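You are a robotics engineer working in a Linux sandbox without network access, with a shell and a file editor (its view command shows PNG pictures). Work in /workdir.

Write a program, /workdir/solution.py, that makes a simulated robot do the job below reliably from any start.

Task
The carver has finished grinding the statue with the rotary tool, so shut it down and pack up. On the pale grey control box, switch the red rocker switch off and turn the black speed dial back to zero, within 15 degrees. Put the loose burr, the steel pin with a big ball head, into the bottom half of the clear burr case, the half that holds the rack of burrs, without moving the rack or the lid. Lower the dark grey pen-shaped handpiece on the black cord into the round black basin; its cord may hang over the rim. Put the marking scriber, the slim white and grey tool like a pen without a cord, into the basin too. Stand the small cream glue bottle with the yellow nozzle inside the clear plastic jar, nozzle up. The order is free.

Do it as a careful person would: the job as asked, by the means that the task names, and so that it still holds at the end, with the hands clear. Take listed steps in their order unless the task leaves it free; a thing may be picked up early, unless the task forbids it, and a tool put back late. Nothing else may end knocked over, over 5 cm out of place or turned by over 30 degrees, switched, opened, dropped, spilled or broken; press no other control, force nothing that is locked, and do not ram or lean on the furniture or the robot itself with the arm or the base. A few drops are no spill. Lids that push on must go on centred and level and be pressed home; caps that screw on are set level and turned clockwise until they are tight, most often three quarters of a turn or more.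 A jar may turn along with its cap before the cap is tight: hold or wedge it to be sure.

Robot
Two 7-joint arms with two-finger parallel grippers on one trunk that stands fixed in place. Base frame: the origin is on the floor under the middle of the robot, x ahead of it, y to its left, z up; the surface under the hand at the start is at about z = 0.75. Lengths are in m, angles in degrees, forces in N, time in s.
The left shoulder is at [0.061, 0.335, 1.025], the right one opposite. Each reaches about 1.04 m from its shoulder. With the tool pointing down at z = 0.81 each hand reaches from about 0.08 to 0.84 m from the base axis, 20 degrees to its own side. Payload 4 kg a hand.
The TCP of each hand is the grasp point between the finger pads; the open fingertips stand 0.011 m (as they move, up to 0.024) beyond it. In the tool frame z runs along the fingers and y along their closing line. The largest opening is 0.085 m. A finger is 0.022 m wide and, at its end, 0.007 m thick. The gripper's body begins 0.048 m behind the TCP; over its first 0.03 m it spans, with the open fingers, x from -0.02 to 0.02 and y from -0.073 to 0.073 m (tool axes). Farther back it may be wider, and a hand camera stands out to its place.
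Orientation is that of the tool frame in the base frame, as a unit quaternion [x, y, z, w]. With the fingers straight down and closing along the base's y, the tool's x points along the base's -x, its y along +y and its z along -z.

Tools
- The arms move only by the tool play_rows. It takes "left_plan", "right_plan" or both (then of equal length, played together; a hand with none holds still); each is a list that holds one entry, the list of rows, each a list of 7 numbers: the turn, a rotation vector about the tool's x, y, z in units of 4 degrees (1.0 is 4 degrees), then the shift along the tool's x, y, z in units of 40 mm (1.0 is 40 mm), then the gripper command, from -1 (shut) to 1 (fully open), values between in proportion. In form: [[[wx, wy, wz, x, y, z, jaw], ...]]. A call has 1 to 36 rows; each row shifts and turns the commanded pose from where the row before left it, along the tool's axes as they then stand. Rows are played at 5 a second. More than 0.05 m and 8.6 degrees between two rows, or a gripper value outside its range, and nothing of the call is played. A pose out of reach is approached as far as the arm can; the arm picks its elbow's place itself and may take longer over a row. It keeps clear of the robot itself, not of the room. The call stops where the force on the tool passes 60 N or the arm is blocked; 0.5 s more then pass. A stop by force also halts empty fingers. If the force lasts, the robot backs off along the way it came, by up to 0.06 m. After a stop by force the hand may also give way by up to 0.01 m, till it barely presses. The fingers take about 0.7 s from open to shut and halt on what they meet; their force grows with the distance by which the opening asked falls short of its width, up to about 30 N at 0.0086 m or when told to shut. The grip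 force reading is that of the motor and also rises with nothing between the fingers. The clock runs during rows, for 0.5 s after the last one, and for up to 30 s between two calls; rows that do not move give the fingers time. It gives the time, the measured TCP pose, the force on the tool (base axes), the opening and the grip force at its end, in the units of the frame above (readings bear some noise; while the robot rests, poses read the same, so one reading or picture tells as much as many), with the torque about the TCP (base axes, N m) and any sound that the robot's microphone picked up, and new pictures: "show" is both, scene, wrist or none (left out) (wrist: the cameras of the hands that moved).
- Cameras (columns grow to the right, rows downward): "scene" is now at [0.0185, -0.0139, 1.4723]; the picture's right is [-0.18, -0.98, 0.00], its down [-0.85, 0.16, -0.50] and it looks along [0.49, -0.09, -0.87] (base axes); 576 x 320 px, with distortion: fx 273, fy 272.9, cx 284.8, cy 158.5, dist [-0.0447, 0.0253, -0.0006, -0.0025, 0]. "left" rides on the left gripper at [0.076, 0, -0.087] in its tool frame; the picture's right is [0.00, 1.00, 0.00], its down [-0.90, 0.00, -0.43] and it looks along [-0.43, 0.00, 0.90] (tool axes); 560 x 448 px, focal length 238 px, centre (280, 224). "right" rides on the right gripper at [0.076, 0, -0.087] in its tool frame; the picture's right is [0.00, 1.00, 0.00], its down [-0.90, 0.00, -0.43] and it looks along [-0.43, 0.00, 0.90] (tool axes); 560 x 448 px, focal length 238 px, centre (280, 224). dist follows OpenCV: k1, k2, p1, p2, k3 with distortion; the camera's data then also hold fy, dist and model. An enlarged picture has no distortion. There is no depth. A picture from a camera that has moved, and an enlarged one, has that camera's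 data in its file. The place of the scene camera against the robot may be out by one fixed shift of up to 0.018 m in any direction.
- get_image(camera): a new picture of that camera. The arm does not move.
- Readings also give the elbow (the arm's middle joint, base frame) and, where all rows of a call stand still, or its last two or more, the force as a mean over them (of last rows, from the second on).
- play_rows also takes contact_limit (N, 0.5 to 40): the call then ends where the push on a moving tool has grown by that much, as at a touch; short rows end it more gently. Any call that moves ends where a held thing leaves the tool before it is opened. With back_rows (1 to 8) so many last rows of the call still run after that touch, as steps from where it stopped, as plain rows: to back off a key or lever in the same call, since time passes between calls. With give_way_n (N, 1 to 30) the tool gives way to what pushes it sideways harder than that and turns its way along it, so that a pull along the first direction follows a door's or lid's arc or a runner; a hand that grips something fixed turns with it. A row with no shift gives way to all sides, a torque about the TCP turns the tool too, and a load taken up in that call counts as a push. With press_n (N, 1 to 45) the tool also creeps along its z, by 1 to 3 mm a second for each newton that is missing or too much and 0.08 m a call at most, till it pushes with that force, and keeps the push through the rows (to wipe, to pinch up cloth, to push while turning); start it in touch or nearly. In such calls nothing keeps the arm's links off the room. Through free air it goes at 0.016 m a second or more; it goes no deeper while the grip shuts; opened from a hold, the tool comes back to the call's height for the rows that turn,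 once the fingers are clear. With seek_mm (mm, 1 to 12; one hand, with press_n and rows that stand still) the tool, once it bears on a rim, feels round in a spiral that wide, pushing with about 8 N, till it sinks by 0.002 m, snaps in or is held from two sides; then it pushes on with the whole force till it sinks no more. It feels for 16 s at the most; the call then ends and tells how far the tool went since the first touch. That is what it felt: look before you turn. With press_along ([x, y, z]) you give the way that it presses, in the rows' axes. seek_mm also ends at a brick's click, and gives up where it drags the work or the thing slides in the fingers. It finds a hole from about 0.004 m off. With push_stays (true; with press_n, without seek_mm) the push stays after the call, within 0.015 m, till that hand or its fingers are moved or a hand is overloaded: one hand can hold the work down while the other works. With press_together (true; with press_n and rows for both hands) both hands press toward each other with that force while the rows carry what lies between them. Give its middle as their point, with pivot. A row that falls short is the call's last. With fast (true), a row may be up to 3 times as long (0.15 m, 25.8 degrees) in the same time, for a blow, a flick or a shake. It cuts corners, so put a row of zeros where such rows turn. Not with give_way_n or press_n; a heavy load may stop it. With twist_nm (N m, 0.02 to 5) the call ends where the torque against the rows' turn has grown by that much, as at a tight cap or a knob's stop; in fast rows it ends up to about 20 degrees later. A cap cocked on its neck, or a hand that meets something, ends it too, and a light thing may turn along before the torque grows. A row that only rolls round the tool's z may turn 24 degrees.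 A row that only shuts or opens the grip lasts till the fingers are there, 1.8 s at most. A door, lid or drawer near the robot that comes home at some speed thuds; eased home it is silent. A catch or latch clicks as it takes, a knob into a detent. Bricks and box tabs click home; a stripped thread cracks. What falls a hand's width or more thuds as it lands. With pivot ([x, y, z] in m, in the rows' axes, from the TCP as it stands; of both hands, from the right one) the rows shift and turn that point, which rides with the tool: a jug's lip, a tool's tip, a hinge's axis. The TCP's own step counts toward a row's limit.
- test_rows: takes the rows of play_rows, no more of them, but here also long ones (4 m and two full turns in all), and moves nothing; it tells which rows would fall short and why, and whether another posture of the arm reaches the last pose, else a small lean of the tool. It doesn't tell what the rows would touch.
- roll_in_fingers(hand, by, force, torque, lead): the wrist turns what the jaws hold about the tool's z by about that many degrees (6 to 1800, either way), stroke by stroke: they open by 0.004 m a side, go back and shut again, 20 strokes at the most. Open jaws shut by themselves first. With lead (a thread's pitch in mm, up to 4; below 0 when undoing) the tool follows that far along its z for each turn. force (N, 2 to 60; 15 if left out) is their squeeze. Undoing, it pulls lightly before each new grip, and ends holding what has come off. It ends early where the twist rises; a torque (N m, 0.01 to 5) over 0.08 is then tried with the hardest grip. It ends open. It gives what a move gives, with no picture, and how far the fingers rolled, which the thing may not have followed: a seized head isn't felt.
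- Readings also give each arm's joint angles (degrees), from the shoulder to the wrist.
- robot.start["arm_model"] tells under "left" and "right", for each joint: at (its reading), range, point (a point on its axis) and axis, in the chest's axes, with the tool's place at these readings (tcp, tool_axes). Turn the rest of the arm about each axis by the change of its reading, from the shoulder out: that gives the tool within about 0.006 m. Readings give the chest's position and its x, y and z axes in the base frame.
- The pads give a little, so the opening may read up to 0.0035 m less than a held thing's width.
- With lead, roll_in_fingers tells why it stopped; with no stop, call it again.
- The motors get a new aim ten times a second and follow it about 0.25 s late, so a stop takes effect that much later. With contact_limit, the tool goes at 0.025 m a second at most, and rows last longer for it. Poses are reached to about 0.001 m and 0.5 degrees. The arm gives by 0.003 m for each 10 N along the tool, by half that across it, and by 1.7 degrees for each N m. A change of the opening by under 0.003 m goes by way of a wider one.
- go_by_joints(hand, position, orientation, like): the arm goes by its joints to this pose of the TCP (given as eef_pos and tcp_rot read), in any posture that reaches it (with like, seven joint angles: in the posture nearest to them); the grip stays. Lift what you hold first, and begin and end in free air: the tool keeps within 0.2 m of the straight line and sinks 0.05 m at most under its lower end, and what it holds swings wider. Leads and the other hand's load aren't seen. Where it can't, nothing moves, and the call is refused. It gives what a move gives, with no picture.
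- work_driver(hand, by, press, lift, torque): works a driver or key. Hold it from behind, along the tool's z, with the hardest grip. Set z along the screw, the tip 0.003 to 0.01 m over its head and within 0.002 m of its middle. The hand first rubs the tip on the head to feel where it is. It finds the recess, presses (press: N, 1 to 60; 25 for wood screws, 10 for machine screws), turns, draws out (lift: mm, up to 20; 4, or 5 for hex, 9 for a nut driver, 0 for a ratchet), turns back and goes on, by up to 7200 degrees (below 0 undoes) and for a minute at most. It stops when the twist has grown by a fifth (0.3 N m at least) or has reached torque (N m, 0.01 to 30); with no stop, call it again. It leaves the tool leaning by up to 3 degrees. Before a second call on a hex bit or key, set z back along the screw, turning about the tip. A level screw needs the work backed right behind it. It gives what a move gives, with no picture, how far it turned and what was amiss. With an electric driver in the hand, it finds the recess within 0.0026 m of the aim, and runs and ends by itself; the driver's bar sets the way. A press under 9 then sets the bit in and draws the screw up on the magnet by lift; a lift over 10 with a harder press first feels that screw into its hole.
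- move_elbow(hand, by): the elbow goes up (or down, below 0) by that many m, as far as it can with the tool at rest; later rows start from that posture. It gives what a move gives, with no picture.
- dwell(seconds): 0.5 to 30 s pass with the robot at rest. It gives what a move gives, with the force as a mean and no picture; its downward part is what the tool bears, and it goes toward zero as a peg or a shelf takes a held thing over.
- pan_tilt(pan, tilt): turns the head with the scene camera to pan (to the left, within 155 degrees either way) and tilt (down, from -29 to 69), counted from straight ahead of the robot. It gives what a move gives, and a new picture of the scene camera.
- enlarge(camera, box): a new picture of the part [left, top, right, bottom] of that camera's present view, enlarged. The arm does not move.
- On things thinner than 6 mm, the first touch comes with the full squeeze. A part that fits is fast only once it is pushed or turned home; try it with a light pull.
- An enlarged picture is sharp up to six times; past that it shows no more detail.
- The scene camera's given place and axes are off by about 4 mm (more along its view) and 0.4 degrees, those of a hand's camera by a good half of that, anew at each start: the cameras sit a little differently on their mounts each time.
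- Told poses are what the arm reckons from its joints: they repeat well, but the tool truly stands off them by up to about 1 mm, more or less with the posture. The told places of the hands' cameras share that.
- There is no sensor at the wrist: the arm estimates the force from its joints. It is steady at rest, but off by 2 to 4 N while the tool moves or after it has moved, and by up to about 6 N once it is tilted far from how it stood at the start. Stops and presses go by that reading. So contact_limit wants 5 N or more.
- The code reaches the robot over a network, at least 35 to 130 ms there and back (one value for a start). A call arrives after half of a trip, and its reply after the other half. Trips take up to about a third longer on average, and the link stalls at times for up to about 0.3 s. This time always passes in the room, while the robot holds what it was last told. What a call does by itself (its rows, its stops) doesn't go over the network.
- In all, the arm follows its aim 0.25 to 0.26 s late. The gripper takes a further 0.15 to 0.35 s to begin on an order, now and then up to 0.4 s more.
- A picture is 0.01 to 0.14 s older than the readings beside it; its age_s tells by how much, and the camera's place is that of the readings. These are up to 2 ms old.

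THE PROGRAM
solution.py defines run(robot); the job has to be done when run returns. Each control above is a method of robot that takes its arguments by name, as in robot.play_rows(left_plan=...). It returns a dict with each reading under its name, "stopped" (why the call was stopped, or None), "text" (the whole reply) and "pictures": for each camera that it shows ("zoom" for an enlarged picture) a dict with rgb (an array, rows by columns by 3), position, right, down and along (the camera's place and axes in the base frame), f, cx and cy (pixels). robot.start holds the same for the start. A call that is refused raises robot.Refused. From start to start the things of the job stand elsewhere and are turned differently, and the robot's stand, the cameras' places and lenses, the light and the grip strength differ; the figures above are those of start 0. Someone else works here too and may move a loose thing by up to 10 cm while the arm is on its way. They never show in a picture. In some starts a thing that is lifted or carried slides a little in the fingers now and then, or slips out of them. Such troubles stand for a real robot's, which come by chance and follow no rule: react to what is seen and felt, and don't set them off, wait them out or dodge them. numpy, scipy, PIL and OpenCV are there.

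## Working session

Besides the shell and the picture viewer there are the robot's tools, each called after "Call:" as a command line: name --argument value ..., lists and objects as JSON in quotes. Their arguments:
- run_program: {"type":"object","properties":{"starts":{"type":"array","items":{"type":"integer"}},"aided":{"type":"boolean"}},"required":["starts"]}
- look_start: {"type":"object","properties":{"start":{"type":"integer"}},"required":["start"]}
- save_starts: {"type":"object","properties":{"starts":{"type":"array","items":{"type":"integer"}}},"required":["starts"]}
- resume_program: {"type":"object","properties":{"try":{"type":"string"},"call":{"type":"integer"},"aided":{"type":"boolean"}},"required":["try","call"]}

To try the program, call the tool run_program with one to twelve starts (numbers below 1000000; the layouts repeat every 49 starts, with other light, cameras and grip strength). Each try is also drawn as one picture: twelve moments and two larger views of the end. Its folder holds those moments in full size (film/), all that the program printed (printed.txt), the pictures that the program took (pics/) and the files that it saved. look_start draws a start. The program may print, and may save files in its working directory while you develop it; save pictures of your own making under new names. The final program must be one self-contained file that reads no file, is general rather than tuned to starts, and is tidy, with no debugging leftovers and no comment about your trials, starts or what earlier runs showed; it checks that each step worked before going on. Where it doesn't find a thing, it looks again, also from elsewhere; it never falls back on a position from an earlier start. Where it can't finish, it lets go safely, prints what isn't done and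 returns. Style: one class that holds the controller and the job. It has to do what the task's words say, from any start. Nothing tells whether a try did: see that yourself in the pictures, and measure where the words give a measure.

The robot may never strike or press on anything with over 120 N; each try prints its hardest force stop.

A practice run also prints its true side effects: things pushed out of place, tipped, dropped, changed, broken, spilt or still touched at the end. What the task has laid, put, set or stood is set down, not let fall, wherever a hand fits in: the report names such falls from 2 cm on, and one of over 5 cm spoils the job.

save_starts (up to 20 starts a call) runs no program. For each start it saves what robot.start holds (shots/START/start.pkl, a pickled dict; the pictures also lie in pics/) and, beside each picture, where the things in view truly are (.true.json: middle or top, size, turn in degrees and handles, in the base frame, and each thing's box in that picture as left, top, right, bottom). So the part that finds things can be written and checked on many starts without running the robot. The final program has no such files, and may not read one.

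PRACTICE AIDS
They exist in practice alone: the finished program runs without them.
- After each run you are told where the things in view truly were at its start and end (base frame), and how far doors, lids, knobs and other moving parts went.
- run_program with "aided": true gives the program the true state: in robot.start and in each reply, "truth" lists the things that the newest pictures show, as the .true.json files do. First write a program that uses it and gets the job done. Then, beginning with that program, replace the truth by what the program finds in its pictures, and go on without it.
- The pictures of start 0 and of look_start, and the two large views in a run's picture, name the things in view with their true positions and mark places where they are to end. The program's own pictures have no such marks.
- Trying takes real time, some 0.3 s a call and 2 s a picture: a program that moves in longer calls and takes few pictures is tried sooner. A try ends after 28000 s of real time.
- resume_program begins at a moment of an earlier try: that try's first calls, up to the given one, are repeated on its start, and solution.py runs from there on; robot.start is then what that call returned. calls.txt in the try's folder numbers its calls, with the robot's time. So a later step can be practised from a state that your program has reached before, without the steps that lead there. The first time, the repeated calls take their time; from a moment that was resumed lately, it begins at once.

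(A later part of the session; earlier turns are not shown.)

```bash
cd /workdir; ls; ls runs | tail -20; wc -l src/*.py; cat dev/build.sh; cat dev/drops.py; cat dev/d_all.py
```

```text
dev
pics
runs
shots
solution.py
src
src_011
start0
view
013_start108
013_start109
013_start98
013_start99
014_start0
014_start1
014_start15
014_start18
014_start2
014_start27
014_start4
014_start7
015_start0
015_start15
015_start4
015_start40
015_start45
015_start52
015_start55
015_start61
   97 src/00_head.py
   93 src/10_robot.py
  238 src/20_vision.py
   73 src/30_shapes.py
  181 src/40_plans.py
  586 src/50_job.py
 1268 total
#!/bin/bash
cd /workdir
python3 - "$@" <<'PY'
import glob,sys
s='\n\n\n'.join(open(f).read().strip('\n') for f in sorted(glob.glob('src/*.py')))+'\n'
if 'dev' in sys.argv: s+=open('dev/debug.py').read()
for a in sys.argv[1:]:
    if a.endswith('.py'): s+=open(a).read()
open('solution.py','w').write(s); compile(s,'solution.py','exec'); print(len(s.split('\n')),'lines')
PY


# ---- DEV ONLY: lets each thing fall once on its way, to exercise the recovery
def _drop_harness(names, only=None):
    old_play, old_init = PackUp.play, PackUp.__init__
    def init(s, robot):
        old_init(s, robot); s.rng = np.random.default_rng(int(abs(robot.start['pictures']['scene']['rgb'].astype(int).sum())))
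        s.drop_at = {n: s.rng.uniform(*r) for n, r in names.items()}; s.carried = {n: 0.0 for n in names}
    def play(s, hand, poses, **o):
        load = s.loads.get(hand)
        if load and load['name'] in s.drop_at:
            n = load['name']; here = s.pose(hand)[0]
            for k, (p, _) in enumerate(poses):
                s.carried[n] += np.linalg.norm(p - here); here = p
                if s.carried[n] > s.drop_at[n]:
                    del s.drop_at[n]; old_play(s, hand, poses[:k] or poses[:1], **o)
                    _p(f"  DROP {n} at {np.round(s.pose(hand)[0], 3)}")
                    s.opening[hand] = min(s.width(hand) + 0.012, .085); old_play(s, hand, (poses[k:] + poses[-1:] * 4)[:4])
                    s.opening[hand] = 0.0; old_play(s, hand, [s.pose(hand)] * 2)
                    return 'dropped'
        return old_play(s, hand, poses, **o)
    PackUp.play, PackUp.__init__ = play, init
    if only:
        def run_only(s):
            for number in sorted({FIRST_LOOKOUT[x] for n in only for x in (n, CHORES[n]['target'])} | {2}):
                hand, position, lean = LOOKOUTS[number]
                s.search(hand, (np.array(position), leaning(180, lean)), [n for n, f in FIRST_LOOKOUT.items() if f == number and n != 'fallen bottle'])
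            for n in only: print(n, s.see_to(functools.partial(s.is_stowed, n), functools.partial(s.stow, n)))
            for hand in SHOULDER: s.attempt(functools.partial(s.park, hand))
        PackUp.run = run_only
_drop_harness({'scriber': (0.05, 0.42), 'handpiece': (0.05, 0.55), 'burr': (0.01, 0.15), 'bottle': (0.08, 0.3)}, ['burr','scriber','handpiece','bottle'])
```

```bash
cd /workdir; cat src/00_head.py src/10_robot.py
```

```text
"""Shut down the carver's rotary tool and pack up the bench.

Things are found by matching small 3-D outlines against the hand cameras' pictures. Grasps and
set-downs are chosen from many candidates by the arm's reach and by the gripper's clearance.
Lengths are in m, angles in degrees. A pose is a pair (position, rotation matrix).
"""
import contextlib
import functools
import itertools

import cv2
import numpy as np
from scipy.spatial import cKDTree
from scipy.spatial.transform import Rotation

BENCH = 0.75
FLOOR = 0.004  # the height of a container's floor above the bench
NEAR_STRIP = (0.17, 0.46)  # the x range, clear of robot and statue, for the wrist of a steeply leaning tool
UP = np.array([0.0, 0.0, 1.0])
TOOL_DOWN = np.diag([-1.0, 1.0, -1.0])
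SHOULDER = {"left": np.array([0.061, 0.335, 1.025]), "right": np.array([0.061, -0.335, 1.025])}
COLUMNS = np.array([[-0.08, 0.0, 1.0], *SHOULDER.values()])  # the head's post and the arms' upright bases
UPPER_ARM, FOREARM, WRIST_TO_TCP = 0.421, 0.315, 0.310
NEAREST, FARTHEST = 0.254, 0.722  # usable distances from the shoulder to the wrist
CAMERA = np.array([0.076, 0.0, -0.087])
FULL_OPENING = 0.085


# ---------------------------------------------------------------- geometry

def unit(heading):
    angle = np.radians(heading)
    return np.stack([np.cos(angle), np.sin(angle), 0 * angle], -1)


def normalised(v):
    return v / (np.linalg.norm(v, axis=-1, keepdims=True) + 1e-12)


def wrapped(angle):
    return (angle + 180.0) % 360.0 - 180.0


def heading_of(v):
    return np.degrees(np.arctan2(v[..., 1], v[..., 0]))


def apart(a, b):
    """Distance over the bench, heights aside."""
    return np.linalg.norm(np.asarray(a)[..., :2] - np.asarray(b)[..., :2], axis=-1)


def turn(axes, *angles):
    """Rotation matrices for turns about the named axes, the last one applied first."""
    angles = np.broadcast_arrays(*angles)
    R = np.eye(3)
    for axis, angle in zip(axes, angles):
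        vectors = np.radians(angle).reshape(-1, 1) * np.eye(3)["xyz".index(axis)]
        R = R @ Rotation.from_rotvec(vectors).as_matrix().reshape(*angle.shape, 3, 3)
    return R


def turn_between(a, b):
    return np.degrees(Rotation.from_matrix(a.T @ b).magnitude())


def rotated(R, v):
    return np.einsum("...ij,...j->...i", R, v)


def compose(outer, inner):
    return outer[0] + rotated(outer[1], inner[0]), outer[1] @ inner[1]


def inverse(pose):
    back = np.swapaxes(pose[1], -1, -2)
    return -rotated(back, pose[0]), back


def grid(*values):
    """Every combination of the values, as one array for each argument."""
    return np.array(list(itertools.product(*values)), float).T


def leaning(yaw, lean=0.0, toward=0.0):
    """The tool pointing down and turned by yaw, its fingers leaning toward a heading."""
    return turn("zyz", toward, -np.asarray(lean), np.subtract(yaw, toward)) @ TOOL_DOWN


def yaw_and_lean(R):
    """The yaw of a tool and its lean as a rotation vector."""
    axis = np.cross(-UP, R[:, 2])
    lean = normalised(axis) * np.arctan2(np.linalg.norm(axis), -R[2, 2])
    upright = Rotation.from_rotvec(-lean).as_matrix() @ R @ TOOL_DOWN
    return heading_of(upright[:, 0]), lean


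# ---------------------------------------------------------------- arm and gripper

def fingertips(opening):
    """How far the fingertips stand beyond the TCP."""
    return np.interp(opening, [0, 0.02, 0.04, 0.055, 0.07, 0.085],
                     [0.024, 0.0242, 0.0226, 0.0202, 0.0164, 0.011])


def gripper_sections(opening):
    """The gripper's cross-sections from the tips back: z, half width in y, least x, greatest x."""
    tip, half = fingertips(opening), opening / 2
    elbow = 0.064 + 0.13 * opening
    return np.array([[tip, half + 0.0065, -0.011, 0.011],
                     [tip - 0.006, half + 0.013, -0.011, 0.011],
                     [tip - 0.046, half + 0.029, -0.0135, 0.0135],
                     [tip - 0.088, elbow, -0.02, 0.02],
                     [-0.083, elbow, -0.02, 0.02],
                     [-0.085, 0.046, -0.055, 0.097],
                     [-0.120, 0.046, -0.055, 0.097],
                     [-0.170, 0.046, -0.046, 0.080],
                     [-0.310, 0.046, -0.046, 0.046]])


def clearance(pose, opening, obstacles):
    """For each tool pose, the gripper's distance from the nearest of the obstacle points."""
    z, half, low, high = gripper_sections(opening)[::-1].T
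    local = (obstacles[None] - pose[0][:, None]) @ pose[1]
    x, y, depth = local[..., 0], np.abs(local[..., 1]), local[..., 2]
    gaps = [0.9 * (y - np.interp(depth, z, half)), np.interp(depth, z, low) - x,
            x - np.interp(depth, z, high), depth - z[-1], z[0] - depth]
    return np.maximum.reduce(gaps).min(1)


def lowest_point(R, opening, sections=slice(None)):
    """Height of the gripper's lowest corner above its TCP."""
    corners = [(x, side * half, z) for z, half, low, high in gripper_sections(opening)[sections]
               for x in (low, high) for side in (-1, 1)]
    return (R[..., 2, :] @ np.array(corners).T).min(-1)


def strain(hand, pose):
    """Cost of tool poses for the arm, elbow up: small when easy, 10 or more out of reach."""
    position, R = pose
    along = R[..., 2]
    wrist = position - WRIST_TO_TCP * along
    room = np.min([apart(part, column) for part in (wrist, position + R @ CAMERA) for column in COLUMNS], 0)
    reach = wrist - SHOULDER[hand]
    span = np.linalg.norm(reach, axis=-1)
    out = normalised(reach)
    hinge = normalised(np.cross(UP, out))
    foot = np.clip((span ** 2 + UPPER_ARM ** 2 - FOREARM ** 2) / (2 * span), 0, UPPER_ARM)
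    rise = np.sqrt(UPPER_ARM ** 2 - foot ** 2)
    forearm = normalised(reach - foot[..., None] * out - rise[..., None] * np.cross(out, hinge))
    wrist_axis = normalised(np.cross(forearm, along))

    def angle(a, b):
        return np.degrees(np.arccos(np.clip((a * b).sum(-1), -1, 1)))

    def excess(value, scale):
        return np.maximum(value / scale, 0) ** 2

    bend, twist, roll = angle(forearm, along), angle(wrist_axis, hinge), angle(-wrist_axis, R[..., 1])
    off_strip = np.abs(wrist[..., 0] - np.clip(wrist[..., 0], *NEAR_STRIP)) * (along[..., 2] > -0.8)
    return (10.0 * ((span < NEAREST) | (span > FARTHEST) | (room < 0.135)) + excess(0.18 - room, 0.03) + excess(off_strip, 0.04)
            + excess(NEAREST + 0.02 - span, 0.04) + excess(span - FARTHEST + 0.02, 0.04)
            + excess(bend - 100, 6) + excess(22 - bend, 8) + excess(twist - 65, 25)
            + excess(roll - 110, 20) + 0.2 * excess(roll, 120))


def bearing_of_wrist(hand, pose):
    return heading_of(pose[0] - WRIST_TO_TCP * pose[1][:, 2] - SHOULDER[hand])


def within_reach(hand, position, R):
    """The position, raised or drawn in as far as the arm needs."""
    reach = position - WRIST_TO_TCP * R[:, 2] - SHOULDER[hand]
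    level = np.hypot(*reach[:2])
    if np.linalg.norm(reach) < NEAREST:
        return position + (np.sqrt(NEAREST ** 2 - level ** 2) - reach[2]) * UP
    if np.linalg.norm(reach) > FARTHEST:
        return position - (level - np.sqrt(FARTHEST ** 2 - reach[2] ** 2)) * unit(heading_of(reach))
    return position


def vantage(hand, point, distance, yaw, sight):
    """An easy tool pose near a yaw whose camera sees a point from a distance, along about `sight`."""
    yaws, lean, toward = grid(np.arange(0, 360, 15), [0, 10, 20, 30], np.arange(0, 360, 45))
    R = leaning(yaws, lean, toward)
    rays = R @ normalised(np.array([-0.12, 0, 1]))
    positions = point - distance * rays - R @ CAMERA
    costs = strain(hand, (positions, R)) + 25 * ((rays - sight) ** 2).sum(1) + (wrapped(yaws - yaw) / 120) ** 2
    best = np.argmin(costs + (lean / 16) ** 2)
    return positions[best], R[best]
```

```bash
cd /workdir; cat src/20_vision.py src/30_shapes.py
```

```text
# ---------------------------------------------------------------- pictures

def project(view, points):
    """Columns and rows at which points appear."""
    local = (points - view["position"]) @ np.array([view["right"], view["down"], view["along"]]).T
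    scale = view["f"] / np.maximum(local[..., 2], 1e-3)
    return view["cx"] + local[..., 0] * scale, view["cy"] + local[..., 1] * scale


def pixel_size(view, point):
    return float((point - view["position"]) @ view["along"]) / view["f"]


def make_view(picture, tool=None, opening=0.0):
    """A picture with its colour measures, which are NaN where the gripper hides the bench."""
    view = dict(picture)
    r, g, b = cv2.GaussianBlur(picture["rgb"].astype(np.float32), (0, 0), 0.7).transpose(2, 0, 1)
    measures = {"pale": (g - r) / (r + g + 8), "yellow": (g - b) / (g + b + 8),
                "light": np.log(g + b + 16), "dark": -np.log(r + 8)}
    measures["red"] = -measures["pale"]
    hidden = np.zeros(r.shape, np.uint8)
    if tool is not None:
        sections = gripper_sections(opening)[:4]
        for side, part in itertools.product((-1, 1), (slice(0, 3), slice(2, 4))):
            corners = [(x, side * y, z) for z, half, low, high in sections[part] for x in (low, high)
                       for y in (half + 0.001, opening / 2 - 0.001 if z > -0.05 else -0.01)]
            outline = np.stack(project(view, tool[0] + np.array(corners) @ tool[1].T), -1)
            cv2.fillConvexPoly(hidden, cv2.convexHull(outline.astype(np.int32)), 1)
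    for name, image in measures.items():
        view[name] = np.pad(np.where(hidden, np.nan, image), 1, constant_values=np.nan)
    return view


def sample(view, measure, points):
    image = view[measure]
    column, row = project(view, points)
    return image[np.clip(row + 1, 0, image.shape[0] - 1).astype(int),
                 np.clip(column + 1, 0, image.shape[1] - 1).astype(int)]


# ---------------------------------------------------------------- outlines
# A shape is a list of clues in the thing's own frame. An edge clue says that a measure is greater
# by `contrast` inside a silhouette than outside it; an area clue, that it exceeds a level; a lone
# clue, that it is greater at some points than anywhere on a fence; a busy clue, that it keeps
# changing along a row of points.

def edge(measure, contrast, *runs):
    """Each run lists rows of: point, tangent, radius round the point, half extent about it."""
    return {"measure": measure, "contrast": contrast, "rows": np.vstack(runs)}


def area(measure, low, high, points):
    return {"measure": measure, "levels": (low, high), "rows": np.array(points, float)}


def lone(measure, contrast, points, fence):
    return {"measure": measure, "contrast": contrast, "rows": np.array(points + fence, float), "inside": len(points)}


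def busy(measure, low, high, points):
    return {"measure": measure, "changes": (low, high), "rows": np.array(points, float)}


def line(start, end, count, radius=0.0, extent=(0, 0, 0)):
    """A straight edge that has the thing on its left, seen from above."""
    start, end = np.array(start, float), np.array(end, float)
    radii = np.interp(np.linspace(0, 1, count), [0, 1], np.broadcast_to(radius, 2))
    return np.array([[*point, *normalised(end - start), r, *extent]
                     for point, r in zip(np.linspace(start, end, count), radii)])


def both_sides(run):
    return np.vstack([run, run * [1, 1, 1, -1, -1, -1, 1, 1, 1, 1]])


def tube(start, end, height, radius, count):
    """A round bar along x; the radius may be a pair, for its two ends."""
    return both_sides(line((start, 0, height), (end, 0, height), count, radius))


def ring(centre, radius, count, round_off=0.0, half_height=0.0):
    return np.array([[*(centre + (radius - round_off) * unit(a)), *unit(a + 90), round_off, 0, 0, half_height]
                     for a in np.linspace(0, 360, count, endpoint=False)])


def sides(corners, low, high, count):
    """The upright walls along a counter-clockwise path of corners."""
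    path = np.array([(x, y, (low + high) / 2) for x, y in corners])
    return np.vstack([line(a + 0.12 * (b - a), b - 0.12 * (b - a), count, 0, (0, 0, (high - low) / 2))
                      for a, b in zip(path, path[1:])])


def box(x0, x1, y0, y1, low, high, count):
    return sides([(x0, y0), (x1, y0), (x1, y1), (x0, y1), (x0, y0)], low, high, count)


def tube_end(x, height, half_width):
    """The flat end of a bar that lies along x, about the origin."""
    side = np.sign(x) * half_width
    return line((x, -side, height), (x, side, height), 3, 0, (0, 0, half_width))


def disc(centre, radius, count=8):
    return ring(np.array(centre, float), radius, count)[:, :3]


def agreement(view, clue, pose, gap):
    """How well a clue fits the picture at each pose, from 0 to 1; unseen parts count as doubtful."""
    position, R = pose[0][:, None].astype(np.float32), np.swapaxes(pose[1], 1, 2).astype(np.float32)
    rows = clue["rows"].astype(np.float32)
    points = position + rows[:, :3] @ R
    if "levels" in clue:
        low, high = clue["levels"]
        value = np.clip((sample(view, clue["measure"], points) - low) / (high - low), 0, 1)
    elif "changes" in clue:
        low, high = clue["changes"]
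        value = np.clip((np.abs(np.diff(sample(view, clue["measure"], points))) - low) / (high - low), 0, 1)
    elif "inside" in clue:
        inside, fence = np.split(sample(view, clue["measure"], points), [clue["inside"]], 1)
        value = np.tanh(np.maximum(inside - fence.max(1, keepdims=True), 0) / clue["contrast"])
    else:
        outward = normalised(np.cross(points - view["position"].astype(np.float32), rows[:, 3:6] @ R))
        extent, radius = rows[:, 7:] @ R, rows[:, 6:7]
        points = points + extent * np.sign((outward * extent).sum(-1, keepdims=True))
        inset = np.where((radius > 0) & (radius < 0.002), radius, gap)
        step = (sample(view, clue["measure"], points + (radius - inset) * outward)
                - sample(view, clue["measure"], points + (radius + gap) * outward))
        value = np.tanh(np.maximum(step, 0) / clue["contrast"])
    return np.nan_to_num(value, nan=0.3).mean(1)


def fit_scores(view, clues, pose, gap, least=0.0):
    """The geometric mean of all clues; a pose scores 0 as soon as one clue falls below `least`."""
    scores = np.zeros(len(pose[0]))
    for first in range(0, len(scores), 20000):
        alive = np.arange(first, min(first + 20000, len(scores)))
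        product = np.ones(len(alive))
        for clue in clues:
            value = agreement(view, clue, (pose[0][alive], pose[1][alive]), gap)
            alive, product = alive[value >= least], (product * (value + 1e-3))[value >= least]
        scores[alive] = product ** (1 / len(clues))
    return scores


def candidates(view, shape, centre, radius, count):
    """The few best rough poses of a shape within a radius of a place, at the height of that place."""
    step = shape["step"]
    offsets = np.arange(-radius, radius + step / 2, step)
    places = centre + np.stack([*np.meshgrid(offsets, offsets), np.zeros((len(offsets),) * 2)], -1).reshape(-1, 3)
    measure, level, height = shape["seed"]
    places = places[(apart(places, centre) <= radius) & (sample(view, measure, places + height * UP) > level)]
    gap = max(0.8 * step, 1.3 * pixel_size(view, centre))
    found = []
    for heading in np.arange(0, 360, shape["turn"]):
        R = turn("z", heading)
        scores = fit_scores(view, shape["clues"], (places, np.broadcast_to(R, (len(places), 3, 3))), gap, 0.2)
        found += [(scores[i], places[i], R) for i in np.argsort(-scores)[:30] if scores[i] > 0.35]
    best = []
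    for _, place, R in sorted(found, key=lambda entry: -entry[0]):
        if len(best) < count and all(apart(place, other[0]) > 0.012 for other in best):
            best.append((place, R))
    return best


def refine(view, shape, pose, slack=0.004):
    """The best pose near a rough one, and its score."""
    position, R = pose
    finest = max(0.0006, 1.2 * pixel_size(view, position))
    spread = np.arange(-3, 4) / 3
    while True:
        dx, dy, swing = grid(spread, spread, spread if shape["turn"] < 360 else [0])
        positions = position + slack * np.stack([dx, dy, 0 * dx], -1)
        turned = turn("z", swing * np.degrees(slack / shape["size"])) @ R
        best = np.argmax(fit_scores(view, shape["clues"], (positions, turned), max(0.5 * slack, finest)))
        position, R = positions[best], turned[best]
        slack /= 2
        if slack < 0.0004:
            score = fit_scores(view, shape["clues"], (position[None], R[None]), max(0.0015, 1.3 * finest))[0]
            return (position, R), score


def best_fit(view, shape, pose):
    """Refines a pose, end for end as well; gives the better result and its score."""
    flips = [0, 180] if shape["turn"] < 360 else [0]
    return max((refine(view, shape, (pose[0], turn("z", flip) @ pose[1])) for flip in flips), key=lambda fit: fit[1])


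def is_near(shape, pose, other, reach):
    """Whether two poses of a shape agree within `reach` at its middle and twice that at its ends."""
    swing = np.radians(turn_between(pose[1], other[1])) * shape["size"] * (shape["turn"] < 360)
    return apart(pose[0], other[0]) < reach and swing < 2 * reach


CAMERA_SHIFTS = grid(np.arange(-15, 16) * 0.0004, np.arange(-15, 16) * 0.0004, np.arange(-6, 7) * 0.0015).T


def fingertip_fit(view, tool, opening):
    """How well the empty fingertips match a picture for each of the camera's possible shifts."""
    tip, half, corner = fingertips(opening), opening / 2 + 0.0004, 0.0035
    x, z = 0.011 - corner, tip - corner
    ends = (line((x, half + 0.005, z), (x, half + 0.001, z), 4, corner),
            line((x, -half - 0.001, z), (x, -half - 0.005, z), 4, corner))
    pads = line((0.007, half, tip), (-0.007, half, tip), 4), line((-0.007, -half, tip), (0.007, -half, tip), 4)
    clues = [edge(measure, contrast, *part) for part in (ends, pads)
             for measure, contrast in (("dark", 0.8), ("pale", 0.2))]
    around = [(0.02, side * (half + y), tip) for side in (-1, 1) for y in (-0.006, 0, 0.006)]
    backdrop = agreement(view, area("red", 0.1, 0.25, around), (tool[0][None], tool[1][None]), 0)[0]
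    shifts = CAMERA_SHIFTS @ np.array([view["right"], view["down"], view["along"]])
    poses = tool[0] - shifts, np.broadcast_to(tool[1], (len(shifts), 3, 3))
    return (backdrop * fit_scores(view, clues, poses, 0.0006)) ** 4


def litter(view, pose, low, high, width):
    """The area that light things narrower than `width` cover within bounds on a container's floor."""
    step = width / 20
    x, y = np.meshgrid(*[np.arange(a - width, b + width, step) for a, b in zip(low, high)])
    floor = pose[0] + np.stack([x, y, FLOOR + width / 3 + 0 * x], -1) @ pose[1].T
    light = np.nan_to_num(sample(view, "light", floor)).astype(np.float32)
    ridges = cv2.morphologyEx(light, cv2.MORPH_TOPHAT, cv2.getStructuringElement(cv2.MORPH_ELLIPSE, (21, 21)))
    return (ridges[20:-20, 20:-20] > 0.35).sum() * step ** 2


def pointer_heading(view, box_pose):
    """Where the dial's white line points, in the control box's frame."""
    headings, dx, dy = grid(np.arange(0, 360, 2), *[np.linspace(-0.0015, 0.0015, 3)] * 2)
    centres = np.stack([dx, dy, DIAL_TOP + 0 * dx], -1)[:, None]
    spokes = centres + np.linspace(0.004, 0.013, 8)[:, None] * unit(headings)[:, None]
    light = np.nan_to_num(sample(view, "light", box_pose[0] + spokes @ box_pose[1].T)).mean(1)
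    weights = np.maximum(light - 0.5 * (light.max() + np.median(light)), 0)
    return heading_of(weights @ unit(headings))


def display_is_dark(view, panel):
    """Whether the points of the control box's front panel are in view, with no green figures shining."""
    green, light = sample(view, "pale", panel), sample(view, "light", panel)
    return np.isnan(light).mean() < 0.05 and np.mean((green > 0.2) & (light > np.nanmedian(light) + 0.7)) < 0.003


# ---------------------------------------------------------------- the things
# Each thing's frame stands on the surface under its middle, with x along its length. A shape also
# has its size (radius), the search steps, a test for where its middle may be, and a pass mark.

def shape(size, step, turn_step, seed, mark, *clues):
    return {"size": size, "step": step, "turn": turn_step, "seed": seed, "mark": mark, "clues": clues}


ROCKER = np.array([-0.0605, 0.034, 0.089])  # the rocker's pivot, from the dial's axis
PANEL = grid([-0.092], np.arange(-0.055, 0.055, 0.001), np.arange(0.02, 0.075, 0.001)).T
DIAL_GRIP, DIAL_TOP, DIAL_ZERO = 0.104, 0.116, 135.0
CASE_FLOOR = np.array([0.058, 0.037])  # half the length and half the width of the case's bottom half
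LID = np.array([0.0, -0.076, 0.0])
BURR_SHANK = both_sides(line((-0.023, 0, 0.0016), (0.016, 0, 0.0032), 8, 0.0015))
HANDPIECE_OUTLINE = np.vstack([tube(-0.066, -0.024, 0.0135, 0.0133, 6), tube(-0.006, 0.014, 0.0135, 0.0133, 3),
                               tube(0.026, 0.068, 0.0135, (0.0112, 0.007), 6)])

SHAPES = {
    "control box": shape(
        0.09, 0.004, 4, ("pale", -0.2, 0.11), 0.68,
        edge("dark", 0.4, ring(0.1035 * UP, 0.018, 20, 0.003, 0.005)),
        edge("red", 0.25, box(-0.0738, -0.0475, 0.0247, 0.0433, 0.088, 0.092, 4)),
        edge("pale", 0.15, sides([(-0.089, -0.067), (0.0545, -0.067), (0.0545, 0.067), (-0.089, 0.067)], 0.084, 0.084, 8))),
    "burr": shape(
        0.03, 0.002, 6, ("pale", -0.3, 0.0025), 0.89,
        edge("light", 0.45, BURR_SHANK),
        edge("pale", 0.1, BURR_SHANK),
        edge("pale", 0.1, ring(np.array([0.0225, 0, 0.0035]), 0.0035, 12, 0.0034)[np.r_[0:5, 8:12]]),
        edge("light", 0.3, tube_end(-0.026, 0.0015, 0.0005)),
        lone("light", 0.3, [(x, 0, 0.0025) for x in (-0.018, -0.008, 0.002, 0.012)],
             [(x, y, 0.002) for x in (-0.032, 0.032) for y in np.linspace(-0.009, 0.009, 13)])),
    "case": shape(
        0.09, 0.004, 4, ("pale", -0.34, 0.004), 0.78,
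        edge("light", 0.15, sides([(0.058, -0.0365), (0.058, 0.0365), (-0.058, 0.0365), (-0.058, -0.0365)], 0, 0.012, 10)),
        edge("light", 0.15, sides([(-0.058, -0.039), (-0.058, -0.1127), (0.058, -0.1127), (0.058, -0.039)], 0, 0.009, 10)),
        busy("light", 0.03, 0.15, [(x, -0.004, 0.045) for x in np.linspace(-0.05, 0.05, 30)]),
        area("pale", -0.26, -0.16, [(x, -0.013, 0.018) for x in np.linspace(-0.045, 0.045, 10)])),
    "handpiece": shape(
        0.09, 0.004, 4, ("pale", -0.2, 0.0135), 0.65,
        edge("pale", 0.15, HANDPIECE_OUTLINE[HANDPIECE_OUTLINE[:, 3] > 0]),
        edge("pale", 0.15, HANDPIECE_OUTLINE[HANDPIECE_OUTLINE[:, 3] < 0]),
        edge("dark", 0.3, HANDPIECE_OUTLINE),
        edge("pale", 0.15, line((-0.076, 0.012, 0.0135), (-0.076, 0.007, 0.0135), 3),
             line((-0.076, -0.007, 0.0135), (-0.076, -0.012, 0.0135), 3), tube_end(0.08, 0.0135, 0.001))),
    "scriber": shape(
        0.085, 0.003, 3, ("pale", -0.2, 0.008), 0.65,
        edge("light", 0.5, both_sides(line((-0.012, 0, 0.008), (0.056, 0, 0.0055), 8, 0.005))),
        edge("pale", 0.15, tube(-0.072, -0.03, 0.0095, 0.0095, 6)),
        edge("pale", 0.15, tube_end(-0.078, 0.0095, 0.005)),
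        edge("light", 0.3, line((-0.015, 0.003, 0.012), (-0.015, -0.003, 0.012), 3), tube_end(0.062, 0.0055, 0.003))),
    "bottle": shape(
        0.05, 0.002, 360, ("yellow", 0.25, 0.06), 0.6,
        area("pale", -0.26, -0.18, disc((0, 0, 0.06), 0.005)),
        edge("yellow", 0.2, ring(0.0565 * UP, 0.009, 24, 0, 0.0055)),
        edge("light", 0.3, ring(0.02 * UP, 0.0177, 24, 0, 0.019))),
    "fallen bottle": shape(
        0.06, 0.003, 6, ("yellow", 0.2, 0.0175), 0.6,
        edge("yellow", 0.2, tube(-0.003, 0.004, 0.0175, 0.009, 4), tube(0.014, 0.02, 0.0175, 0.0033, 3)),
        edge("light", 0.3, tube(-0.052, -0.024, 0.0175, 0.0175, 6)),
        edge("light", 0.3, tube_end(-0.0565, 0.0175, 0.01))),
    "jar": shape(
        0.06, 0.002, 360, ("pale", -0.4, 0.094), 0.62,
        edge("light", 0.25, ring(0.0935 * UP, 0.0396, 36, 0.0013)),
        edge("light", 0.2, both_sides(ring(0.0935 * UP, 0.0396, 36, 0.0013))[36:]),
        edge("pale", 0.06, ring(0.0935 * UP, 0.0396, 36, 0.0013))),
    "basin": shape(
        0.12, 0.005, 360, ("pale", -0.3, 0.072), 0.6,
        area("pale", -0.22, -0.14, disc((0, 0, 0.072), 0.09, 12)),
        edge("dark", 0.4, ring(0.07 * UP, 0.1145, 48, 0, 0.002)),
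        edge("pale", 0.12, ring(0.07 * UP, 0.1145, 48, 0, 0.002))),
}
```

```bash
cd /workdir; cat src/40_plans.py
```

```text
# ---------------------------------------------------------------- grasps and set-downs

def rail(start, end, count):
    return np.linspace(start, end, count)


def frame_edges(x, y0, y1, height):
    corners = [(-x, y0, height), (x, y0, height), (x, y1, height), (-x, y1, height)]
    return np.vstack([rail(a, b, 13) for a, b in zip(corners, corners[1:] + corners[:1])])


# Points on the top of each thing, of which the gripper keeps clear.
BULK = {
    "control box": np.vstack([frame_edges(0.07, -0.067, 0.067, 0.088) - [0.019, 0, 0], disc((0, 0, 0.116), 0.018)]),
    "burr": rail((-0.026, 0, 0.005), (0.026, 0, 0.007), 6),
    "case": np.vstack([frame_edges(0.056, -0.036, 0.034, 0.012), frame_edges(0.058, -0.112, -0.04, 0.01),
                       rail((-0.055, 0.005, 0.057), (0.055, 0.005, 0.057), 13),
                       rail((-0.055, -0.003, 0.035), (0.055, -0.003, 0.035), 13),
                       rail((-0.055, -0.017, 0.022), (0.055, -0.017, 0.022), 13)]),
    "handpiece": np.vstack([rail((-0.09, y, 0.022), (0.07, y, 0.022), 12) for y in (-0.01, 0.01)]),
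    "scriber": np.vstack([rail((-0.078, y, 0.015), (0.07, y, 0.01), 12) for y in (-0.006, 0.006)]),
    "bottle": np.vstack([disc((0, 0, 0.04), 0.0175), rail((0, 0, 0.06), (0, 0, 0.098), 3)]),
    "fallen bottle": np.vstack([rail((-0.056, y, 0.03), (0.04, 0, 0.02), 7) for y in (-0.015, 0.015)]),
    "jar": np.vstack([disc((0, 0, height), 0.045, 28) for height in (0.05, 0.094)]),
    "basin": np.vstack([disc((0, 0, 0.072), 0.115, 48), disc((0, 0, 0.072), 0.102, 48), disc((0, 0, 0.035), 0.096, 48)]),
}


def grip(yaws, pitches, lengthwise, sideways, height, depth, gap, openings, widths,
         rolls=(0,), touch=0.0, price=0.0, dear_pitch=25):
    """One way to hold a thing: tool poses in its frame, with costs.

    The pads meet it at `height`, `depth` behind their tips, and stay `gap` over the bench, or feel for the
    bench by up to `touch` further. With the poses go the fingers' openings before the pick and after the
    set-down, and the widths that a good hold reads."""
    yaw, pitch, roll, x, y = grid(yaws, pitches, rolls, lengthwise, sideways)
    R = turn("x", roll) @ leaning(yaw, pitch, yaw)
    positions = np.stack([x, y, height + 0 * x], -1) - (fingertips(openings[0]) - depth) * R[:, :, 2]
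    positions[:, 2] = np.maximum(positions[:, 2], gap - lowest_point(R, openings[0]))
    costs = price + (pitch / dear_pitch) ** 2 + (roll / 15) ** 2 + 60 * np.abs(x - lengthwise[0]) + 200 * np.abs(y)
    return {"grasps": (positions, R), "costs": costs, "opening": openings[0], "release": openings[1],
            "widths": widths, "touch": touch}


def centred(grasp):
    """The grasp once the fingers have pushed the thing to their middle."""
    position, R = grasp
    return position - (position @ R[:, 1]) * R[:, 1], R


def rests_in_case(case, _):
    """Places for the burr on or just over the free floor, rolled so that the gripper leans off the rack."""
    x, y, lift, roll, tilt, flip = grid([0, -0.014, 0.014], np.arange(0.008, 0.027, 0.002), np.arange(1, 7) * 0.003,
                                        [0, 5, 10, 16, 25, 34], [0, -10, 10, -17, 17, -23, 23, -29, 29], [0, 180])
    R = turn("xyz", -roll, tilt, flip)
    positions = np.stack([x, y, FLOOR + 0.0025 + lift], -1) - 0.0025 * R[:, :, 2]
    fits = 0.026 * np.abs(R[:, 2, 0]) < lift
    costs = 70 * lift + 8 * np.abs(x) + (tilt / 30) ** 2 + (roll / 60) ** 2
    return *compose(case, (positions[fits], R[fits])), costs[fits]


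def rests_in_basin(basin, cord_heading, side_steps, wanted_side, tilt):
    """Places for a long tool on the basin's floor, best with its rear end toward the cord."""
    swing, side = grid(np.arange(-180, 180, 12), side_steps)
    R = turn("zy", cord_heading + 180 + swing, tilt)
    positions = basin[0] + (FLOOR + 0.075 * np.sin(np.radians(tilt))) * UP + side[:, None] * R[:, :, 1]
    return positions, R, swing, 15 * np.abs(np.abs(side) - wanted_side)


def rests_for_scriber(basin, cord_heading):
    positions, R, swing, costs = rests_in_basin(basin, cord_heading, [-0.03, -0.02, 0.02, 0.03], 0.03, 0)
    return positions, R, costs + 2 * np.sin(np.radians(swing)) ** 2


def rests_for_handpiece(basin, cord_heading):
    positions, R, swing, costs = rests_in_basin(basin, cord_heading, [-0.02, -0.01, 0, 0.01, 0.02], 0, 10)
    return positions, R, costs + (swing / 35) ** 2


def rests_in_jar(jar, _):
    yaw, distance, bearing = grid(np.arange(0, 360, 15), [0, 0.005, 0.01], np.arange(0, 360, 45))
    return jar[0] + FLOOR * UP + distance[:, None] * unit(bearing), turn("z", yaw), 60 * distance


def rests_on_bench(fallen, _):
    """Places near a fallen bottle for standing it up, or so nearly that it settles on its base.

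    At a price it may be laid down again instead, pointing outward beside the left arm, where that is easy."""
    distance, bearing, yaw, rise = grid([0.02, 0.07, 0.12, 0.18], range(0, 360, 30), range(0, 360, 15), [90, 80, 72, 0])
    R = turn("zy", yaw, -rise)
    spots = fallen[0] + distance[:, None] * unit(bearing)
    positions = spots + 0.0565 * (rise > 0)[:, None] * R[:, :, 0]
    lying = 4.5 + (wrapped(yaw - 90) / 40) ** 2 + 10 * apart(spots, (0.33, 0.47))
    costs = 4 * distance + 30 * np.maximum(np.abs(spots[:, 0] - 0.36) - 0.08, 0)
    return positions, R, costs + np.where(rise > 0, ((90 - rise) / 16) ** 2, lying)


# For each thing: its container, its rests there and its grips; how high over the bench it is carried;
# how far short a set-down may end; the area that it covers at least; points along it.
PITCHES = [0, -12, 12, -24, 24, -34, 34]
CHORES = {
    "burr": dict(
        target="case", rests=rests_in_case, carry=0.085, leeway=0.005, covers=0.00006,
        grips=[grip([90, 270], [0], [0], [0, -0.004, 0.004, -0.008, 0.008], 0, 0, 0.003,
                    (0.066, 0.058), (0.046, 0.056), touch=0.006),
               grip([0, 180], PITCHES[:5], [-0.002, 0.005, -0.011, -0.018], [0, -0.003, 0.003], 0, 0, 0,
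                    (0.014, 0.007), (0.0012, 0.0075), touch=0.003, price=2)]),
    "scriber": dict(
        target="basin", rests=rests_for_scriber, carry=0.112, leeway=0.03, covers=0.0008,
        grips=[grip([0, 180], PITCHES, [-0.032, -0.06, 0.01, 0.04], [0, -0.007, 0.007], 0.0095, 0.007, 0.003,
                    (0.045, 0.03), (0.008, 0.023))],
        body=rail((-0.07, 0, 0.01), (0.06, 0, 0.01), 8)),
    "handpiece": dict(
        target="basin", rests=rests_for_handpiece, carry=0.112, leeway=0.03, covers=0.0008,
        grips=[grip([0, 180], PITCHES, [-0.034, -0.058, 0.004, 0.035], [0, -0.007, 0.007], 0.0135, 0.008, 0.004,
                    (0.055, 0.042), (0.017, 0.033))],
        body=rail((-0.07, 0, 0.014), (0.06, 0, 0.014), 8)),
    "bottle": dict(
        target="jar", rests=rests_in_jar, carry=0.12, leeway=0.016,
        grips=[grip(range(0, 360, 15), [0, -9, 9, -18, 18, -27, 27], [0], [0], 0.054, 0, 0, (0.04, 0.026), (0.015, 0.024))]),
    "fallen bottle": dict(
        target="fallen bottle", rests=rests_on_bench, carry=0.11, leeway=0.016,
        grips=[grip([0, 180], range(-56, 57, 8), [0.001], [0], 0.0175, 0.004, 0.003, (0.034, 0.028), (0.015, 0.024),
                    rolls=[0, -15, 15, -30, 30], dear_pitch=70),
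               grip([0, 180], range(-40, 41, 10), [-0.036, -0.048], [0], 0.0175, 0.008, 0.003, (0.05, 0.046), (0.029, 0.04),
                    rolls=[0, -15, 15], price=3, dear_pitch=70)],
        body=np.vstack([rail((-0.05, y, 0.0175), (0.13, y, 0.0175), 7) for y in (-0.025, 0.025)])),
}
# The part of a container's floor in which a thing is looked for, and the width that it stays under.
FLOORS = {"case": ((-0.05, -0.008), (0.05, 0.031), 0.0055), "basin": ((-0.062, -0.062), (0.062, 0.062), 0.037)}


def crowding(pose, opening, obstacles, margin=0.005):
    """Cost of tool poses for coming near the obstacles."""
    if not len(obstacles):
        return np.zeros(len(pose[0]))
    return (np.maximum(margin - clearance(pose, opening, obstacles), 0) / 0.002) ** 2


def free_rests(job, rests, others):
    """The rests, made dearer where the thing itself would lie against other things."""
    positions, R, costs = rests
    if "body" not in job or not len(others):
        return rests
    body = positions[:, None] + job["body"] @ np.swapaxes(R, 1, 2)
    nearest = cKDTree(others[:, :2]).query(body[..., :2])[0].min(1)
    return positions, R, costs + (np.maximum(0.03 - nearest, 0) / 0.008) ** 2


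def best_rest(hand, hold, grasp, rests, obstacles):
    """The cheapest tool pose for setting a thing down out of this grasp, and its cost."""
    positions, R = compose(rests[:2], centred(grasp))
    costs = rests[2] + strain(hand, (positions, R)) + 100 * (R[:, 2, 2] > -0.53)
    costs += 10 * (positions[:, 2] + lowest_point(R, hold["release"]) < min(BENCH + FLOOR, rests[0][:, 2].min()) + 0.001)
    order = np.argsort(costs)
    best = (np.inf, None)
    for batch in np.array_split(order, len(order) // 300 + 1):
        if costs[batch[0]] > best[0]:
            break
        total = costs[batch] + crowding((positions[batch], R[batch]), hold["release"], obstacles)
        if total.min() < best[0]:
            choice = batch[total.argmin()]
            best = total.min(), (positions[choice], R[choice])
    return best


def best_grasp(hand, hold, place, rests, obstacles, refused, bound):
    """The grasp (in the thing's frame) that is cheapest for both the pick and the set-down, and its cost."""
    positions, R = hold["grasps"]
    tools = compose(place, (positions, R))
    costs = hold["costs"] + strain(hand, tools) + crowding(tools, hold["opening"], obstacles)
    for position, turned in refused:
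        costs += (np.linalg.norm(R - turned, axis=(1, 2)) < 0.5) * (2 + 2 * (apart(positions, position) < 0.003))
    best = (bound, None)
    for i in np.argsort(costs):
        if costs[i] > best[0]:
            break
        total = costs[i] + best_rest(hand, hold, (positions[i], R[i]), rests, obstacles)[0]
        if total < best[0]:
            best = total, (positions[i], R[i])
    return best
```

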